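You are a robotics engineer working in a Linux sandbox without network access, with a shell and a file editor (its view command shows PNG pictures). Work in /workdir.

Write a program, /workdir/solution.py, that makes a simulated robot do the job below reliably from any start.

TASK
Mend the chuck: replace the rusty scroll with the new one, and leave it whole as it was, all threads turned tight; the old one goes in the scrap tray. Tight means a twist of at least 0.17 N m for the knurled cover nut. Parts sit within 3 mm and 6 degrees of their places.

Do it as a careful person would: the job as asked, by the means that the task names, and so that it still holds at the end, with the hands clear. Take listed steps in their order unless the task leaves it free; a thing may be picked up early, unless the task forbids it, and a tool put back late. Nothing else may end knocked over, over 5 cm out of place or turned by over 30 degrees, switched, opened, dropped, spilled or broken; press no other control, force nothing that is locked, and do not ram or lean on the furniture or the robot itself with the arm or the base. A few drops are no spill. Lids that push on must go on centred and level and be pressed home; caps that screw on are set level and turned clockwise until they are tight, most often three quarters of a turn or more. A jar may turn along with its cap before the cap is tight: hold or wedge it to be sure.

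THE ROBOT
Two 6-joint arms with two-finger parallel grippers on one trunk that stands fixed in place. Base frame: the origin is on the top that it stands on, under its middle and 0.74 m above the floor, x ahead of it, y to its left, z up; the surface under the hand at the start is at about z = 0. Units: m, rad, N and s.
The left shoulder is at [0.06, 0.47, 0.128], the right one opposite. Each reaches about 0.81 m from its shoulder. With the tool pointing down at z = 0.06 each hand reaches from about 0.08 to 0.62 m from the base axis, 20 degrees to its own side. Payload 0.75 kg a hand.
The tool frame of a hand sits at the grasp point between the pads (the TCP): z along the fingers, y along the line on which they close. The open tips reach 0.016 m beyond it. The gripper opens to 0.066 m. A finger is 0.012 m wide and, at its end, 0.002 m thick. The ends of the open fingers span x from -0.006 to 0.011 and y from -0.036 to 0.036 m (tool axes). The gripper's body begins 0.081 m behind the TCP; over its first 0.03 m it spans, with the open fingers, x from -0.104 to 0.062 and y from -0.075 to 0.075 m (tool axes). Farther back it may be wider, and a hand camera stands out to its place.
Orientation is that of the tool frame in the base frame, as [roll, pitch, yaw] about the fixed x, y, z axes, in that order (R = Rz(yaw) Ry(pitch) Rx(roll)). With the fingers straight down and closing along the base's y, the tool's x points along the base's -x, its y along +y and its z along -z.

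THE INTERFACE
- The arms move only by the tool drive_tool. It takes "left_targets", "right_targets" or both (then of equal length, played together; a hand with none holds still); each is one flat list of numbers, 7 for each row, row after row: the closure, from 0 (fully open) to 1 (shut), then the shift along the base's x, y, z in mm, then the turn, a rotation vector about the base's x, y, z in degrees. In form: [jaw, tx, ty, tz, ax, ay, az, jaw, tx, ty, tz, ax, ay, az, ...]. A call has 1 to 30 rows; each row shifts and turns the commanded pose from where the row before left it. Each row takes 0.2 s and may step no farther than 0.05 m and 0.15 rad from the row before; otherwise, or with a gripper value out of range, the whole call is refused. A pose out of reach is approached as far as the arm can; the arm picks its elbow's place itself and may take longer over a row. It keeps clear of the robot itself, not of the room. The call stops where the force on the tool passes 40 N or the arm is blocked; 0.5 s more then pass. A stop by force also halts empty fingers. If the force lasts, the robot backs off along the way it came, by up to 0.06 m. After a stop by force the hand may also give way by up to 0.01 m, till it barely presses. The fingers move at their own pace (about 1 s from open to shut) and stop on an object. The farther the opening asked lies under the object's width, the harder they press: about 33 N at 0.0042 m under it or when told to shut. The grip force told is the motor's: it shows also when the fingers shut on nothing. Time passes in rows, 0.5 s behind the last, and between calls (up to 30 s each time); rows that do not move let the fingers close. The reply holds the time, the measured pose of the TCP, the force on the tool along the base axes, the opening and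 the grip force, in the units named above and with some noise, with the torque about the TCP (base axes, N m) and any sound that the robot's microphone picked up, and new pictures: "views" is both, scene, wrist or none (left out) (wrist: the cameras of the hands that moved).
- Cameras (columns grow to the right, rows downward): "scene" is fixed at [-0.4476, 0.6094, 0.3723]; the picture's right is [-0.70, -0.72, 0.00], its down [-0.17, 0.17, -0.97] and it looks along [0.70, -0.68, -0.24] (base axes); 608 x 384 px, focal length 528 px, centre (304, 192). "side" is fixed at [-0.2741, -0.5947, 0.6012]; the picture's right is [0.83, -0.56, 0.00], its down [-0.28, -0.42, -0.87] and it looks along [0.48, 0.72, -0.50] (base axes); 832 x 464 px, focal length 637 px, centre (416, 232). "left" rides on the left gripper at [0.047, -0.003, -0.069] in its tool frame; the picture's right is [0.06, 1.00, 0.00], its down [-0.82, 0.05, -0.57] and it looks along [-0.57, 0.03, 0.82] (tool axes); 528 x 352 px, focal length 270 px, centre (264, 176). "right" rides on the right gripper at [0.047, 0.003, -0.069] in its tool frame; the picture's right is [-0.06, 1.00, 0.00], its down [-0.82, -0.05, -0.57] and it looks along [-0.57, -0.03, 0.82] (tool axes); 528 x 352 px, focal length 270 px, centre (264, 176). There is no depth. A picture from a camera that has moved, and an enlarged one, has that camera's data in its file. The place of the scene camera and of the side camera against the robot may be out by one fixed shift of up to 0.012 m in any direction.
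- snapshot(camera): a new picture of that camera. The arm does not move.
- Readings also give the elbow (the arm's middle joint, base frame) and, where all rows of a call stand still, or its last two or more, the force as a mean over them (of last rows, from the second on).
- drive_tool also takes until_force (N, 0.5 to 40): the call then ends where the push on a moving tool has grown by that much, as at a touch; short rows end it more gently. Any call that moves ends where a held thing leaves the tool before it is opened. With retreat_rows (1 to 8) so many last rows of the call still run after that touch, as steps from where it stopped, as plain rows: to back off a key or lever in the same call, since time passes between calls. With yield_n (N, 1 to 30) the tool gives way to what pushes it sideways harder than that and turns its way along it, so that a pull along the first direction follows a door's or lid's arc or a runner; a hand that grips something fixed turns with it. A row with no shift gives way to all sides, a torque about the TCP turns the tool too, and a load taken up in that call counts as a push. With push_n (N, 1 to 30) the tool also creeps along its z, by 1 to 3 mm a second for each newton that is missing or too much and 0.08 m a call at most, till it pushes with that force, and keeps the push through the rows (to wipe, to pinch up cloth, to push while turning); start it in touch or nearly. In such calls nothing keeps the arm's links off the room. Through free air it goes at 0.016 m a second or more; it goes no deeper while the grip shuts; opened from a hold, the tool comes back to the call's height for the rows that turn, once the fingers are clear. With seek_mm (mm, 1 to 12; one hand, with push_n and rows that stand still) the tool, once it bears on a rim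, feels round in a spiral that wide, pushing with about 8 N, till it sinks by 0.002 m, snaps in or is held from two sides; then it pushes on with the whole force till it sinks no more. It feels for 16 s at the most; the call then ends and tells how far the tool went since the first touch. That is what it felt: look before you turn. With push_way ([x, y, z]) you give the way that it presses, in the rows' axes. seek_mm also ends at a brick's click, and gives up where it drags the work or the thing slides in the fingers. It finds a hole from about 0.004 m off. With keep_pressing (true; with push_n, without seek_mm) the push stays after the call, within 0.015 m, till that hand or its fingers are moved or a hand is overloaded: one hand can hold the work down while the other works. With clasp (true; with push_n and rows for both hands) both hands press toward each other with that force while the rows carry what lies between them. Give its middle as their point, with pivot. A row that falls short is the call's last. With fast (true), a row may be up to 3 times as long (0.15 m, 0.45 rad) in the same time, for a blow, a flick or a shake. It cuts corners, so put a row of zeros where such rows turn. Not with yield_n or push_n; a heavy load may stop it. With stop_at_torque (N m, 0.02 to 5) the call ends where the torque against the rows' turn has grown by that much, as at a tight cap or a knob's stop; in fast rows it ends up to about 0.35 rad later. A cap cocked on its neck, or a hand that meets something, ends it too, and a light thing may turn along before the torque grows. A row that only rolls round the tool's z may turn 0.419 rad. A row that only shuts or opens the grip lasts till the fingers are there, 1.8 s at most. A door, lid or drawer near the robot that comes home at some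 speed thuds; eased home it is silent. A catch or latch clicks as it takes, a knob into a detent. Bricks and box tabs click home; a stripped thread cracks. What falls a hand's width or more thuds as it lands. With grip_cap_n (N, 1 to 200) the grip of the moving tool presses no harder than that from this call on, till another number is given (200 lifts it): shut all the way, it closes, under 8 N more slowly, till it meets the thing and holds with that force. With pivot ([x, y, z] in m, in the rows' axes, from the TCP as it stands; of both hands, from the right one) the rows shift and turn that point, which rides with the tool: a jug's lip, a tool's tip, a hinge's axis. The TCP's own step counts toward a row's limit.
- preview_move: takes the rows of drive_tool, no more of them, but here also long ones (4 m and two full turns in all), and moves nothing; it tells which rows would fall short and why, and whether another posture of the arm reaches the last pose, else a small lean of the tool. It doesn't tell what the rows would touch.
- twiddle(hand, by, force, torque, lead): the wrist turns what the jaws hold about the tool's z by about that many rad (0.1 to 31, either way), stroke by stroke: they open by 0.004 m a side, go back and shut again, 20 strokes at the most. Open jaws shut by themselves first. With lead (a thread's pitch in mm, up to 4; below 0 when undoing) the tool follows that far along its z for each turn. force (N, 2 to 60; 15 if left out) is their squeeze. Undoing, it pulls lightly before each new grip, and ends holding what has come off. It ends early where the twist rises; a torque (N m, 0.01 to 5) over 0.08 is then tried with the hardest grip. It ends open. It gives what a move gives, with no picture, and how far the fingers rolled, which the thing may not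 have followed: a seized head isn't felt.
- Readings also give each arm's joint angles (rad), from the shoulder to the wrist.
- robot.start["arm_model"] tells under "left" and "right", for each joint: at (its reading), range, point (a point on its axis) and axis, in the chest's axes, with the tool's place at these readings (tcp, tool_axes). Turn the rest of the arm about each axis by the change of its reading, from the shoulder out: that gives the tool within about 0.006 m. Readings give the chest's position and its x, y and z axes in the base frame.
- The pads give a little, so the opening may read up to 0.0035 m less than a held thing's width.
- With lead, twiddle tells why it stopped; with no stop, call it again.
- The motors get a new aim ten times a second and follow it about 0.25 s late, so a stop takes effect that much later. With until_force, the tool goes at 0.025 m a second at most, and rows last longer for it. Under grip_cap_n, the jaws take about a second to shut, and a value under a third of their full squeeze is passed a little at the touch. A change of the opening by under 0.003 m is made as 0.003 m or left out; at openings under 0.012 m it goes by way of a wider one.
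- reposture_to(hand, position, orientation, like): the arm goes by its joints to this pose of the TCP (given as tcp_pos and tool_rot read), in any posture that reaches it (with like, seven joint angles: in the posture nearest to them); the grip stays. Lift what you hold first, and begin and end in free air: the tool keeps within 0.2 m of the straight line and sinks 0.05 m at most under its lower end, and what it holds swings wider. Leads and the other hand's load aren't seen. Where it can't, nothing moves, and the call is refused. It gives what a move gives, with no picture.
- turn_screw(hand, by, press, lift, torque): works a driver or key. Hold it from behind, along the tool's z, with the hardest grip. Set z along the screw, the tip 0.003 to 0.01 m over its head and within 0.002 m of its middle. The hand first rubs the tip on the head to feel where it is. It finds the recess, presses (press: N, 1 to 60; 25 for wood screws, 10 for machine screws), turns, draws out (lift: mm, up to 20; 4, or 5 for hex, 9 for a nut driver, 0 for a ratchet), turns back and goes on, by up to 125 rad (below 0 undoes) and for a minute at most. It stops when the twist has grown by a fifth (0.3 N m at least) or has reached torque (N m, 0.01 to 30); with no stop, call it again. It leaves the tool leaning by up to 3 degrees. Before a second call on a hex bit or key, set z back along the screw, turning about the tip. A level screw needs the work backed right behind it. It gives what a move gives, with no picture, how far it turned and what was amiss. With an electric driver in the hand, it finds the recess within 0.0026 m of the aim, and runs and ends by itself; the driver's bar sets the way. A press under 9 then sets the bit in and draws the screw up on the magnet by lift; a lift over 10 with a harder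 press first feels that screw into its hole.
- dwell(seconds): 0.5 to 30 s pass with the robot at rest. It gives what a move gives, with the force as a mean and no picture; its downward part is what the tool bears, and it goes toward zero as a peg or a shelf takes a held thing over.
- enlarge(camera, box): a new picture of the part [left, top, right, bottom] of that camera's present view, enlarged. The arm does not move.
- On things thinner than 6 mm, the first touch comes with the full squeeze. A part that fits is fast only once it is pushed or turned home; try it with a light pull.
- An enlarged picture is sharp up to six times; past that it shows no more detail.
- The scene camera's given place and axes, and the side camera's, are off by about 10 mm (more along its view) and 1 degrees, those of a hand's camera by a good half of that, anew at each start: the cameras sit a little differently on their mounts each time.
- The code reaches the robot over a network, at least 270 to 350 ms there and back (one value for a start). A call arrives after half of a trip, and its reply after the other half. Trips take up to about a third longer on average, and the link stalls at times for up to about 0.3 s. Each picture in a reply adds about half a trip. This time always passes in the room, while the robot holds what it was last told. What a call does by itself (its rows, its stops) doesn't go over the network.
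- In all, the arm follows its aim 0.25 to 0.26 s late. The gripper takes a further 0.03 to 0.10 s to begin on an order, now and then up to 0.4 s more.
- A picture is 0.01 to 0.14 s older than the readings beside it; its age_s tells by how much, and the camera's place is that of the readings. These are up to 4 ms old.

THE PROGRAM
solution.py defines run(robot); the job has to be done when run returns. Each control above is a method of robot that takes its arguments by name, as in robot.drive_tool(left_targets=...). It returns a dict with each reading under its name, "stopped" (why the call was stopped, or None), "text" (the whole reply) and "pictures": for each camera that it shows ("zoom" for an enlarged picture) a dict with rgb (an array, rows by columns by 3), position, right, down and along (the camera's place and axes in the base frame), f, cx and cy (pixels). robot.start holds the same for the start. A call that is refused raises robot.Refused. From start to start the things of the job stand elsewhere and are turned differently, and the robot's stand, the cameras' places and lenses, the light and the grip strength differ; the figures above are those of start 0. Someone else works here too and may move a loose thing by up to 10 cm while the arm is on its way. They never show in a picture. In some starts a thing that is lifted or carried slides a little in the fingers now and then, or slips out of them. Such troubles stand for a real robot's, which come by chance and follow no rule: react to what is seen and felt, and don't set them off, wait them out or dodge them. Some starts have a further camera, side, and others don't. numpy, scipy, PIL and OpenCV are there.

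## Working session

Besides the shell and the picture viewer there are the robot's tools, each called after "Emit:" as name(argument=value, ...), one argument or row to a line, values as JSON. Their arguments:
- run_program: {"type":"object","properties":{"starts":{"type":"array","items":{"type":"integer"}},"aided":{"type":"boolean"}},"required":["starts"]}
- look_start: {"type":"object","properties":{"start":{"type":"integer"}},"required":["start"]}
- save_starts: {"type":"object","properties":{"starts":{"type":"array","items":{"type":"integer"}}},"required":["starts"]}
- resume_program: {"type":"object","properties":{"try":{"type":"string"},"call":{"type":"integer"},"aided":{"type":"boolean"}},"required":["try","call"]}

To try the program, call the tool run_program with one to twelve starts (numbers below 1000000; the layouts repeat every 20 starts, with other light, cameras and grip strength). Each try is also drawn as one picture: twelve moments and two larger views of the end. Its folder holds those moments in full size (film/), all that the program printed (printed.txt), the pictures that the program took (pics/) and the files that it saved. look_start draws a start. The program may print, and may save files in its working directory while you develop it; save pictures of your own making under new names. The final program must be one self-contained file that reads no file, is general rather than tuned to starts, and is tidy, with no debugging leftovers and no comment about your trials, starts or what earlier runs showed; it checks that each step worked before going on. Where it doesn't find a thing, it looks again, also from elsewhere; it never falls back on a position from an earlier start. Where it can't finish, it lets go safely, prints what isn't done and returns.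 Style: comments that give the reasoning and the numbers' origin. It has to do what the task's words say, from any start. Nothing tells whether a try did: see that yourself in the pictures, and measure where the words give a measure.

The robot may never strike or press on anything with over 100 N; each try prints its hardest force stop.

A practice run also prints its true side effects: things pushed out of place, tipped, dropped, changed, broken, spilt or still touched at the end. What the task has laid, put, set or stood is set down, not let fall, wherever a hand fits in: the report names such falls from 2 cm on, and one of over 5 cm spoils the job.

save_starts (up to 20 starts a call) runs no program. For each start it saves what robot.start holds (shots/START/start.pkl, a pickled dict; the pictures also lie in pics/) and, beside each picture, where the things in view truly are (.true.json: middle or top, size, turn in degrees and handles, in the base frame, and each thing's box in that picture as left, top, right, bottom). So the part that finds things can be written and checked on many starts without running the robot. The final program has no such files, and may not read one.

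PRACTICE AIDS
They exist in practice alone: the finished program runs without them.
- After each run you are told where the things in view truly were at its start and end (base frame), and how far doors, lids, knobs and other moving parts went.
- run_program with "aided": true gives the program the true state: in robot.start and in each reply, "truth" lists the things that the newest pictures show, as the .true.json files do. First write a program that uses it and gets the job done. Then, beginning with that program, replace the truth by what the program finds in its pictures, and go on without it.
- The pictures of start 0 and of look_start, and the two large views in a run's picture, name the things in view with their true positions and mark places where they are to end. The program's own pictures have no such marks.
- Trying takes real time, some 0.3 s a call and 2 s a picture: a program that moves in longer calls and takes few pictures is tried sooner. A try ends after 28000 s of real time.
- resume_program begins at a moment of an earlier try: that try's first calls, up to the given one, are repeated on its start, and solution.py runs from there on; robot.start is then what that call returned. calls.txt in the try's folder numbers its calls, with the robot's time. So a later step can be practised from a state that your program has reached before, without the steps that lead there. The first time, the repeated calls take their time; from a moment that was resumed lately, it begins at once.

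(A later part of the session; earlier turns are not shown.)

View /workdir/w/a.png

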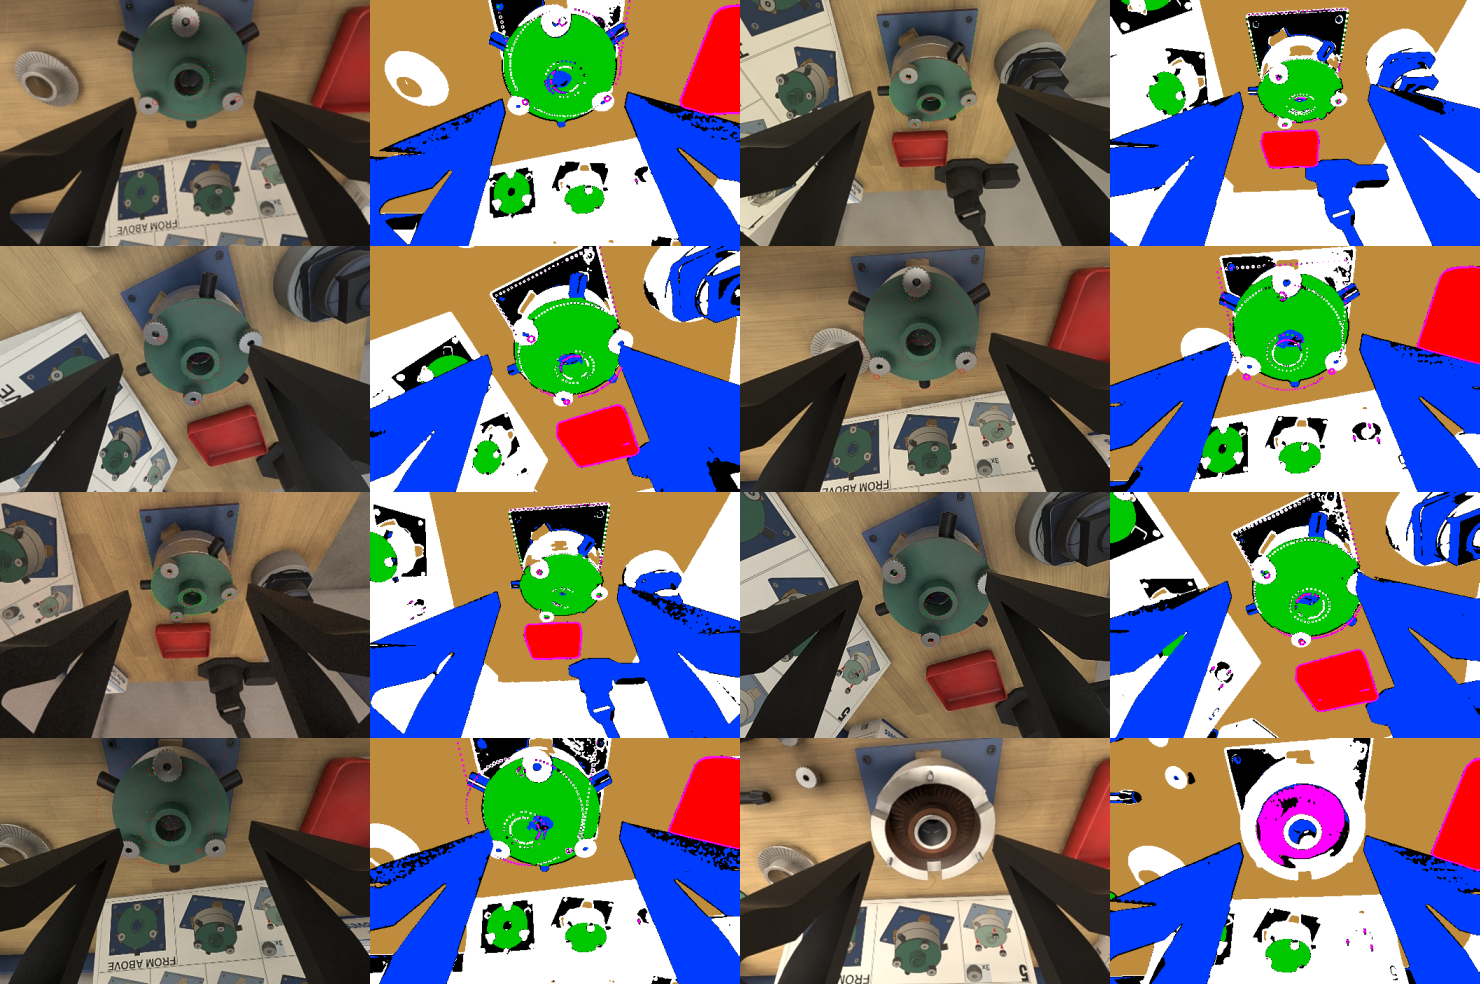

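```bash
cd /workdir && ls && cat mk.sh && wc -l src/*.py w/*.py && cat src/a_geom.py src/b_vision.py
```

```text
__pycache__
mk.sh
pics
runs
shots
solution.py
src
start0
w
#!/bin/bash
# usage: mk.sh extra...
cd /workdir; cat src/a_geom.py src/b_vision.py src/c_shapes.py src/d_arm.py src/dbg.py $(for f in "$@"; do echo src/$f.py; done) > solution.py; python3 -m py_compile solution.py
   66 src/a_geom.py
  189 src/b_vision.py
   41 src/c_shapes.py
  226 src/d_arm.py
   46 src/dbg.py
   48 src/x0.py
   34 src/x1.py
   21 src/x2.py
   25 src/x3.py
   22 src/x4.py
   20 src/x5.py
   12 src/x6.py
   24 src/x7.py
   14 src/x8.py
   31 src/x9.py
   22 w/an1.py
   21 w/an2.py
   14 w/an3.py
   33 w/cal1.py
   30 w/cal2.py
   25 w/cal3.py
   43 w/cal4.py
   36 w/cal5.py
   29 w/cal6.py
   37 w/cal7.py
   16 w/col.py
   24 w/e1.py
   23 w/e2.py
   22 w/e3.py
   15 w/e4.py
   22 w/e5.py
   27 w/e6.py
   24 w/e7.py
   88 w/geo.py
   53 w/kin.py
    4 w/lib.py
   35 w/lib0.py
   14 w/mont.py
    6 w/v.py
   47 w/vis0.py
   99 w/vis1.py
 1628 total
import functools
import math

import cv2
import numpy as np
from scipy.optimize import least_squares
from scipy.spatial.transform import Rotation

inv = np.linalg.inv
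norm = np.linalg.norm
UP = np.array([0.0, 0.0, 1.0])


def turn(vector):
    return Rotation.from_rotvec(vector).as_matrix()


def turn_vector(R):
    return Rotation.from_matrix(R).as_rotvec()


def rigid(R=None, p=(0, 0, 0)):
    T = np.eye(4)
    T[:3, 3] = p
    if R is not None:
        T[:3, :3] = R
    return T


def apply(T, points):
    return np.asarray(points) @ T[:3, :3].T + T[:3, 3]


def shifted(T, by):
    return rigid(T[:3, :3], T[:3, 3] + by)


def gap(A, B):
    """Shift and turn (world axes) that take pose A to pose B."""
    return np.r_[B[:3, 3] - A[:3, 3], turn_vector(B[:3, :3] @ A[:3, :3].T)]


def nudged(T, by):
    return rigid(turn(by[3:]) @ T[:3, :3], T[:3, 3] + by[:3])


def level(angle):
    """The horizontal unit vector at this angle."""
    return np.array([math.cos(angle), math.sin(angle), 0.0])


def upright(p, yaw=0.0):
    return rigid(turn(UP * yaw), p)


def heading(T):
    return math.atan2(T[1, 0], T[0, 0])


def wrap(angle, period=2 * math.pi):
    return (angle + period / 2) % period - period / 2


def downward(p, yaw, lean=0.0):
    """Tool pose with the fingers down and the camera looking toward yaw; lean tips the fingers that way."""
    return rigid(turn(UP * yaw) @ turn([0, -lean, 0]) @ np.diag([-1.0, 1.0, -1.0]), p)


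ANY, GREEN, BLUE, DARK, GREY, RED = range(6)


class Shot:
    """A picture together with the pose T of its camera."""

    def __init__(self, picture, T):
        self.rgb = np.ascontiguousarray(picture['rgb'])
        self.img = cv2.GaussianBlur(self.rgb.astype(np.float32), (0, 0), 0.7)
        self.f = picture['f']
        self.centre = np.array([picture['cx'], picture['cy']]) - 0.5
        self.T = T
        self.h, self.w = self.rgb.shape[:2]
        self.hidden = np.zeros((self.h, self.w), np.uint8)
        logs = np.log(self.img + 10)
        r, g, b = logs[..., 0], logs[..., 1], logs[..., 2]
        self.cues = np.dstack([np.clip(np.minimum(g - r, g - b + 0.12), -0.03, 0.18) * 400,
                               np.clip(b - np.maximum(r, g), -0.05, 0.2) * 300,
                               -np.clip(logs.mean(2), 3.6, 4.7) * 80,
                               np.clip(b - r, -0.6, -0.1) * 150]).astype(np.float32)

    def colours(self):
        """Masks of the materials. Colour is taken against the table's own, which cancels the camera's cast."""
        logs = np.log(cv2.GaussianBlur(self.img, (0, 0), 0.8) + 10)
        red, yellow, light = logs[..., 0] - logs[..., 1], logs[..., 1] - logs[..., 2], logs.mean(2)
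        table = (abs(red - 0.23) < 0.13) & (abs(yellow - 0.42) < 0.17) & (light > 4.3)
        usual = [np.median(c[table]) for c in (red, yellow, light)] if table.mean() > 0.03 else (0.23, 0.42, 4.95)
        red, yellow, light = red - usual[0], yellow - usual[1], light - usual[2]
        return {'wood': (abs(red) < 0.085) & (abs(yellow) < 0.14) & (light > -0.85),
                'steel': (yellow < -0.13) & (red > -0.3) & (red < 0.02) & (light > -0.65),
                'rust': (red > 0.09) & (red < 0.55) & (yellow < 0.1),
                'red': red > 0.55,
                'green': (red < -0.33) & (yellow > -0.4),
                'black': (light < -0.85) & (red < 0.05) & (red > -0.33) & (yellow < -0.14)}

    @property
    def eye(self):
        return self.T[:3, 3]

    def project(self, points):
        X = (np.asarray(points) - self.eye) @ self.T[:3, :3]
        return self.f * X[..., :2] / np.maximum(X[..., 2:], 1e-4) + self.centre

    def ray(self, uv):
        uv = np.asarray(uv, float)
        return np.concatenate([(uv - self.centre) / self.f, np.ones(uv.shape[:-1] + (1,))], -1) @ self.T[:3, :3].T

    def at_height(self, uv, z):
        d = self.ray(uv)
        return self.eye + d * ((z - self.eye[2]) / np.minimum(d[..., 2:], -1e-3))

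    @staticmethod
    def sample(image, uv):
        return cv2.remap(image, uv[..., 0].astype(np.float32), uv[..., 1].astype(np.float32),
                         cv2.INTER_LINEAR, borderMode=cv2.BORDER_REPLICATE)

    def sees(self, uv):
        i = np.clip(uv.round(), 0, [self.w - 1, self.h - 1]).astype(int)
        inside = (uv[..., 0] > 2) & (uv[..., 0] < self.w - 3) & (uv[..., 1] > 2) & (uv[..., 1] < self.h - 3)
        return inside & (self.hidden[i[..., 1], i[..., 0]] == 0)

    def edges(self, uv, normal, cue, reach):
        """Offsets along the outward normals of the best edges within reach (pixels), and which exist."""
        along = np.c_[-normal[:, 1], normal[:, 0]][:, None]
        steps = np.arange(-reach - 1, reach + 1.01, 0.5)
        grid = uv[:, None] + steps[None, :, None] * normal[:, None]
        colour = sum(self.sample(self.img, grid + a * along) for a in (-1, 0, 1)) / 3
        change = norm(colour[:, 2:] - colour[:, :-2], axis=2)
        rows = np.arange(len(uv))
        weight = np.sqrt(change)
        if cue.any():
            like = sum(self.sample(self.cues, grid + a * along) for a in (-1, 1))[rows, :, np.maximum(cue - 1, 0)] / 2
            fall = cv2.dilate(np.maximum(like[:, :-2] - like[:, 2:], 0), np.ones((1, 3)))
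            weight = np.where(cue[:, None] > 0, np.sqrt(weight * fall) * (fall > 2), weight)
        steps = steps[1:-1]
        peak = (change[:, 1:-1] >= change[:, 2:]) & (change[:, 1:-1] > change[:, :-2]) & (change[:, 1:-1] > 3)
        score = weight[:, 1:-1] * peak * np.exp(-0.5 * (steps[1:-1] / (0.8 * reach)) ** 2)
        i = score.argmax(1) + 1
        a, b, c = change[rows, i - 1], change[rows, i], change[rows, i + 1]
        return steps[i] + 0.25 * (a - c) / np.minimum(a - 2 * b + c, -1e-6), score.max(1) > 0


def pack(points, tangents, cue):
    return np.c_[points, tangents, np.full(len(points), cue)]


def ring(centre, radius, n, cue=ANY, eye=None, low=None, hole=False):
    """A level circle; with low, the outline of a cylinder that reaches down to that height."""
    a = (np.arange(n) + 0.5) * 2 * np.pi / n
    out = np.c_[np.cos(a), np.sin(a), 0 * a]
    points = np.array(centre) + radius * out
    if low is not None:
        points[((eye - points) * out).sum(1) > 0, 2] = low
    return pack(points, np.cross(UP, out) * (-1 if hole else 1), cue)


def line(a, b, n, cue=ANY):
    a, b = np.array(a, float), np.array(b, float)
    return pack(a + (b - a) * (np.arange(n) + 0.5)[:, None] / n, np.tile((b - a) / norm(b - a), (n, 1)), cue)


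def unhidden(outline, eye, cylinders):
    """The points that no upright cylinder (x, y, radius, bottom, top) hides from the eye."""
    P = outline[:, :3]
    d = eye - P
    rise = np.where(abs(d[:, 2]) < 1e-6, 1e-6, d[:, 2])
    hid = np.zeros(len(P), bool)
    for x, y, radius, z0, z1 in cylinders:
        t0, t1 = np.sort(np.clip((np.array([z0, z1]) - P[:, 2:]) / rise[:, None], 0, 1), 1).T
        w = np.array([x, y]) - P[:, :2]
        t = np.clip((w * d[:, :2]).sum(1) / ((d[:, :2] ** 2).sum(1) + 1e-12), t0, t1)
        hid |= (t1 > t0 + 1e-6) & (norm(w - t[:, None] * d[:, :2], axis=1) < radius)
    return outline[~hid]


def measure(shot, shape, T, reach):
    """The shape's visible points at pose T, their normals in the picture, and the edges found there."""
    outline = shape(apply(inv(T), shot.eye))
    P = apply(T, outline[:, :3])
    uv = shot.project(P)
    keep = shot.sees(uv) & ((P - shot.eye) @ shot.T[:3, 2] > 0.01)
    P, uv, outline = P[keep], uv[keep], outline[keep]
    if len(P) == 0:
        return P, np.zeros((0, 2)), np.zeros(0), np.zeros(0, bool)
    t = shot.project(P + 1e-4 * outline[:, 3:6] @ T[:3, :3].T) - uv
    normal = np.c_[-t[:, 1], t[:, 0]] / (norm(t, axis=1, keepdims=True) + 1e-12)
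    return (P, normal, *shot.edges(uv, normal, outline[:, 6].astype(int), reach))


class Fit:
    """Pose of a shape whose outline lies on the edges of one or more shots.

    prior is the expected pose and spread its standard deviations (shift, then turn; world axes).
    info is the inverse covariance that the edges give, score the share of the outline that is confirmed.
    """

    def __init__(self, shots, shape, prior, spread, reaches, start=None):
        T = prior if start is None else start
        pull = np.diag(1 / np.array(spread, float) ** 2)
        self.info = np.zeros((6, 6))
        for reach in reaches:
            J, off = self.linearise(shots, shape, T, reach)
            if len(off) < 6:
                break
            x, x0 = np.zeros(6), gap(prior, T)
            for scale in np.geomspace(reach * 0.7, max(0.35, reach / 8), 6):
                w = 1 / (1 + ((off - J @ x) / scale) ** 2) ** 2 / max(0.7, reach / 3) ** 2
                self.info = J.T @ (J * w[:, None])
                x = np.linalg.solve(self.info + pull, J.T @ (w * off) - pull @ x0)
            T = nudged(T, x)
        found = [measure(shot, shape, T, 2.5) for shot in shots]
        self.T = T
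        self.points = sum(len(m[0]) for m in found)
        self.hits = sum(int((ok & (abs(off) < 0.8)).sum()) for _, _, off, ok in found)
        self.score = self.hits / max(self.points, 1)

    @staticmethod
    def linearise(shots, shape, T, reach):
        slopes, offsets = [], []
        for shot in shots:
            P, normal, off, ok = measure(shot, shape, T, reach)
            P, normal, R = P[ok], normal[ok], shot.T[:3, :3]
            X = (P - shot.eye) @ R
            g = (shot.f / X[:, 2:] * np.c_[normal, -(normal * X[:, :2]).sum(1) / X[:, 2]]) @ R.T
            slopes.append(np.c_[g, np.cross(P - T[:3, 3], g)])
            offsets.append(off[ok])
        return np.vstack(slopes), np.concatenate(offsets)


COARSE = (20, 14, 10, 7, 5, 3, 2, 2)
MEDIUM = (10, 7, 5, 3, 2, 2)
FINE = (5, 3, 2, 2)


def best_fit(shots, shape, prior, spread, reaches, tries=6, enough=0.9):
    """The best of several fits that start from scattered poses."""
    scatter = np.random.default_rng(0)
    best = None
    for i in range(tries):
        start = nudged(prior, scatter.normal(0, 0.4, 6) * spread * (i > 0))
        fit = Fit(shots, shape, prior, spread, reaches, start)
        if best is None or fit.score * math.sqrt(fit.points) > best.score * math.sqrt(best.points):
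            best = fit
        if best.score > enough:
            break
    return best
```

```bash
cd /workdir && cat src/c_shapes.py src/d_arm.py
```

```text
STUD_ANGLES = np.radians([60, 180, 300])
SLOT_ANGLES = np.radians([0, 120, 240])
STUDS = [0.0555 * level(a) for a in STUD_ANGLES]


def plate_outline(eye):
    corners = [np.array([0.0752 * x, 0.0853 * y, 0]) for x, y in ((1, 1), (-1, 1), (-1, -1), (1, -1))]
    sides = []
    for a, b in zip(corners, corners[1:] + corners[:1]):
        z = UP * (0.0017 if (eye - a) @ (a + b) > 0 else 0.0071)
        sides.append(line(a + z, b + z, 24, BLUE))
    return np.vstack(sides)


def closed_chuck(nuts=(0, 1, 2)):
    def shape(eye):
        parts = [ring(UP * 0.092, 0.06235, 110, GREEN, eye, 0.0891), ring(UP * 0.1118, 0.02083, 30),
                 ring(UP * 0.1118, 0.0149, 40), plate_outline(eye)]
        parts += [ring(STUDS[i] + UP * 0.1079, 0.00325, 14, DARK) for i in nuts]
        solids = [(*STUDS[i][:2], 0.013, 0.092, 0.1075) for i in nuts]
        solids += [(0, 0, 0.0205, 0.092, 0.1115), (0, 0, 0.064, 0.02, 0.087), (0, 0, 0.0615, 0.087, 0.0915)]
        return unhidden(np.vstack(parts), eye, solids)
    return shape


FINGER = np.array([[-0.01217, 0.00292, -0.014], [-0.00127, -0.00012, 0.016], [0.00856, -0.00012, 0.016],
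                   [0.00856, 0.00197, 0.016], [0.01453, 0.01515, -0.014]])


def finger_outline(width):
    parts = []
    for side in (1, -1):
        corners = (FINGER + [0, width / 2, 0]) * [1, side, 1]
        for i, n in ((0, 30), (1, 14), (3, 30)):
            a, b = corners[i], corners[i + 1]
            a, b = a + (b - a) * 0.05, b + (a - b) * 0.05
            parts.append(line(a, b, n, DARK) if side < 0 else line(b, a, n, DARK))
    outline = np.vstack(parts)
    return lambda eye: outline


class Chain:
    """Kinematics of one arm, from robot.start["arm_model"]."""

    JOINTS = [0, 1, 3, 4, 5, 6]     # the third entry of the seven is a dummy that never moves

    def __init__(self, start, side):
        model = start['arm_model'][side]
        chest = UP * round(start['chest position'][2], 3)
        axes = np.array(model['axis'])[self.JOINTS]
        self.axes = axes / norm(axes, axis=1)[:, None]
        self.points = np.array(model['point'])[self.JOINTS] + chest
        self.q0 = np.array(model['at'])[self.JOINTS]
        self.limits = np.array(model['range'])[self.JOINTS]
        self.T0 = rigid(Rotation.from_matrix(np.array(model['tool_axes']).T).as_matrix(), model['tcp'] + chest)

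    def forward(self, q):
        """The tool's pose and the Jacobian."""
        R, t, axes, points = np.eye(3), np.zeros(3), [], []
        for axis, point, Q in zip(self.axes, self.points, turn(self.axes * (q - self.q0)[:, None])):
            axes.append(R @ axis)
            points.append(R @ point + t)
            t = t + R @ (point - Q @ point)
            R = R @ Q
        T = rigid(R, t) @ self.T0
        return T, np.vstack([np.cross(axes, T[:3, 3] - np.array(points)).T, np.array(axes).T])

    def inverse(self, T, q):
        q = np.array(q, float)
        for _ in range(40):
            now, J = self.forward(q)
            step = np.linalg.solve(J.T @ J + 1e-6 * np.eye(6), J.T @ gap(now, T))
            size = abs(step).max()
            q += step * min(1.0, 0.4 / max(size, 1e-9))
            if size < 1e-6:
                break
        return q


class Hand:
    """One arm with its gripper and camera. Poses are true poses, not readings."""

    SPREAD = np.r_[[0.05] * 6, [0.006] * 3, [0.01] * 3, [0.012] * 3]

    PLAY = np.array([4, 12, 10, 3.5, 3.5, 4]) * 1e-3
    SAG = np.array([0, -12, -12, 0, 2, 0]) * 1e-3

    def __init__(self, robot, side):
        self.robot, self.side = robot, side
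        self.chain = Chain(robot.start, side)
        self.errors = np.zeros(15)      # joint offsets, camera shift and turn, shift of the arm's foot
        self.sightings, self.finger_sightings = [], []
        self.jaw = 0.0
        self.slack = np.zeros(6)
        self.take(robot.start)
        picture = robot.start['pictures'][side]
        axes = Rotation.from_matrix(np.array([picture['right'], picture['down'], picture['along']]).T).as_matrix()
        self.nominal_mount = inv(self.chain.forward(self.q)[0]) @ rigid(axes, picture['position'])

    def take(self, reply):
        """Keep a reply's readings. Joint angles and pose are rounded apart, so fusing them gains a digit."""
        def get(name):
            return reply[self.side + '_' + name]
        self.reply = reply
        q = np.array(get('joint angles'))[Chain.JOINTS]
        T, J = self.chain.forward(q)
        told = rigid(Rotation.from_euler('xyz', get('tool_rot')).as_matrix(), get('tcp_pos'))
        w = np.array([6, 6, 6, 1, 1, 1.0])
        self.q = q + np.linalg.lstsq(np.vstack([J * w[:, None], np.eye(6)]),
                                     np.r_[gap(T, told) * w, np.zeros(6)], rcond=None)[0]
        self.width, self.grip = get('gripper_width'), get('gripper_force')
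        self.force = np.array(reply.get(self.side + '_mean force', get('ft_force')))
        self.torque = np.array(get('torque'))
        return reply

    def call(self, name, **arguments):
        return self.take(getattr(self.robot, name)(**arguments))

    # Calibration

    def tool_at(self, q, errors):
        return shifted(self.chain.forward(q + errors[:6])[0], errors[12:])

    def mount_at(self, errors):
        return nudged(self.nominal_mount, errors[6:12])

    @property
    def tool(self):
        return self.tool_at(self.q, self.errors)

    @property
    def mount(self):
        return self.mount_at(self.errors)

    def calibrate(self):
        def misfit(x):
            errors = x * self.SPREAD
            mount = self.mount_at(errors)
            parts = [x]
            for q, seen, truly, weight in self.sightings:
                parts.append(weight @ gap(self.tool_at(q, errors) @ mount @ seen, truly))
            for seen, weight in self.finger_sightings:
                parts.append(weight @ gap(mount @ seen, np.eye(4)))
            return np.concatenate(parts)
        self.errors = least_squares(misfit, self.errors / self.SPREAD, method='lm').x * self.SPREAD

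    @staticmethod
    def weight(fit, floor):
        cover = 2 * inv(fit.info + np.diag([1e2] * 3 + [1.0] * 3)) + floor
        return np.linalg.cholesky(inv(cover)).T

    def add_sighting(self, shot, fit, truly):
        J = self.chain.forward(shot.q)[1]
        J[:3] += np.cross(J[3:].T, truly[:3, 3] - self.tool_at(shot.q, self.errors)[:3, 3]).T
        floor = J @ J.T * 0.0006 ** 2 + np.diag([0.0001 ** 2] * 3 + [0.001 ** 2] * 3)
        self.sightings.append((shot.q, inv(shot.T) @ fit.T, truly, self.weight(fit, floor)))
        self.calibrate()
        shot.T = self.tool_at(shot.q, self.errors) @ self.mount

    def picture(self, box=None):
        if box is None:
            return self.robot.snapshot(camera=self.side)['pictures'][self.side]
        return self.robot.enlarge(camera=self.side, box=box)['pictures']['zoom']

    def look(self, box=None):
        """A picture from the hand's camera with the fingers masked out."""
        shot = Shot(self.picture(box), self.tool @ self.mount)
        shot.q, shot.tool, shot.width = self.q, self.tool, self.width
        for side in (1, -1):
            y = self.width / 2
            corners = [[-0.003, y - 0.001, 0.017], [0.010, y - 0.001, 0.017], [0.010, y + 0.004, 0.017],
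                       [0.016, y + 0.017, -0.014], [0.024, y + 0.036, -0.045], [-0.014, y + 0.002, -0.014],
                       [-0.026, y + 0.004, -0.05], [0.022, y + 0.004, -0.05]]
            uv = shot.project(apply(self.tool, np.array(corners) * [1, side, 1]))
            cv2.fillConvexPoly(shot.hidden, cv2.convexHull(np.clip(uv, -5000, 5000).astype(np.int32)), 1)
        return shot

    def sight_fingers(self):
        shot = Shot(self.picture([132, 88, 396, 264] if self.width < 0.05 else None), self.mount)
        loose = not self.finger_sightings
        spread = np.array([0.008 if loose else 0.002] * 3 + [0.01] * 3)
        fit = best_fit([shot], finger_outline(self.width), np.eye(4), spread,
                       (40, 28) + COARSE if loose else COARSE, tries=12, enough=0.8)
        if fit.score > 0.6:
            floor = np.diag([0.0001 ** 2] * 3 + [0.003 ** 2] * 3)
            self.finger_sightings.append((inv(shot.T) @ fit.T, self.weight(fit, floor)))
            self.calibrate()
        return shot, fit

    # Motion

    def joints_for(self, T, near=None):
        """The joint readings at which the tool truly stands at T."""
        near = self.q if near is None else near
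        return self.chain.inverse(shifted(T, -self.errors[12:]), near + self.errors[:6]) - self.errors[:6]

    def drive(self, steps, **options):
        """Play rows of shift (m) and turn (rad) with the present closure."""
        for i in range(0, len(steps), 30):
            rows = [float(x) for s in steps[i:i + 30] for x in (self.jaw, *(s[:3] * 1000), *np.degrees(s[3:]))]
            reply = self.call('drive_tool', **{self.side + '_targets': rows}, **options)
            if reply['stopped']:
                break
        return reply

    def follow(self, path, rest=0, relax=False, **options):
        """Take the joints through these readings, making up for their dead band where they reverse."""
        q, slack = self.q, self.slack
        begin = aim = q + self.SAG + slack
        pose, rows, before = self.chain.forward(aim)[0], [], q
        longest = 0.42 if options.get('fast') else 0.145
        for after in path:
            step = after - before
            way = np.sign(step) * (abs(step) > 0.0011)
            taken = np.where(way != 0, way * np.maximum(way * slack, 0.4 * self.PLAY), 0 * slack if relax else slack)
            aim = aim + step + taken - slack
            row = gap(pose, self.chain.forward(aim)[0])
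            parts = math.ceil(max(norm(row[:3]) / 0.048, norm(row[3:]) / longest, 1e-6))
            row /= parts
            row[:3] = row[:3].round(4)
            for _ in range(parts):
                rows.append(row)
                pose = nudged(pose, row)
            slack, before = taken, after
        reply = self.drive(rows + [np.zeros(6)] * rest, **options)
        self.slack = np.clip(self.slack + (aim - begin) - (self.q - q), -self.PLAY, self.PLAY)
        return reply

    def path_to(self, targets, step=0.03):
        """Joint readings along straight lines through the true poses, the last joint kept within its range."""
        path, q, T = [], self.q, self.tool
        for target in targets:
            M = T[:3, :3].T @ target[:3, :3]
            T = T @ upright([0, 0, 0], math.atan2(M[1, 0] - M[0, 1], M[0, 0] + M[1, 1]))
            way = gap(T, target)
            roll, change = q[5], self.joints_for(target, q)[5]
            change = np.clip(wrap(change), *self.chain.limits[5] * 0.99) - roll
            n = max(1, math.ceil(max(norm(way[:3]) / step, norm(way[3:]) / 0.11, abs(change) / 0.13)))
            for k in range(1, n + 1):
                q = self.joints_for(nudged(T, way * k / n), q)
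                path.append(np.r_[q[:5], roll + change * k / n])
            q, T = path[-1], target
        return path

    def move(self, *targets, step=0.03, rest=1, **options):
        return self.follow(self.path_to(targets, step), rest, **options)

    def settle(self, T, sideways=0.0005, height=0.0007, tries=8):
        for _ in range(tries):
            miss = gap(self.tool, T)
            if norm(miss[:2]) < sideways and abs(miss[2]) < height and norm(miss[3:]) < 0.01:
                return True
            self.move(T, rest=0)
        return False

    def roll(self, angle, rise=0.0, fast=True, **options):
        """Turn the last joint alone; above 0 is clockwise seen from behind the hand."""
        lift = self.joints_for(shifted(self.tool, UP * rise)) - self.q
        n = max(1, math.ceil(abs(angle) / (0.38 if fast else 0.13)))
        path = [self.q + (lift + np.eye(6)[5] * angle) * k / n for k in range(1, n + 1)]
        return self.follow(path, 1, relax=True, fast=fast, **options)

    def set_jaws(self, width, **options):
        self.jaw = float(np.clip(1 - width / 0.066, 0, 1))
        return self.drive([np.zeros(6)] * 2, **options)
```

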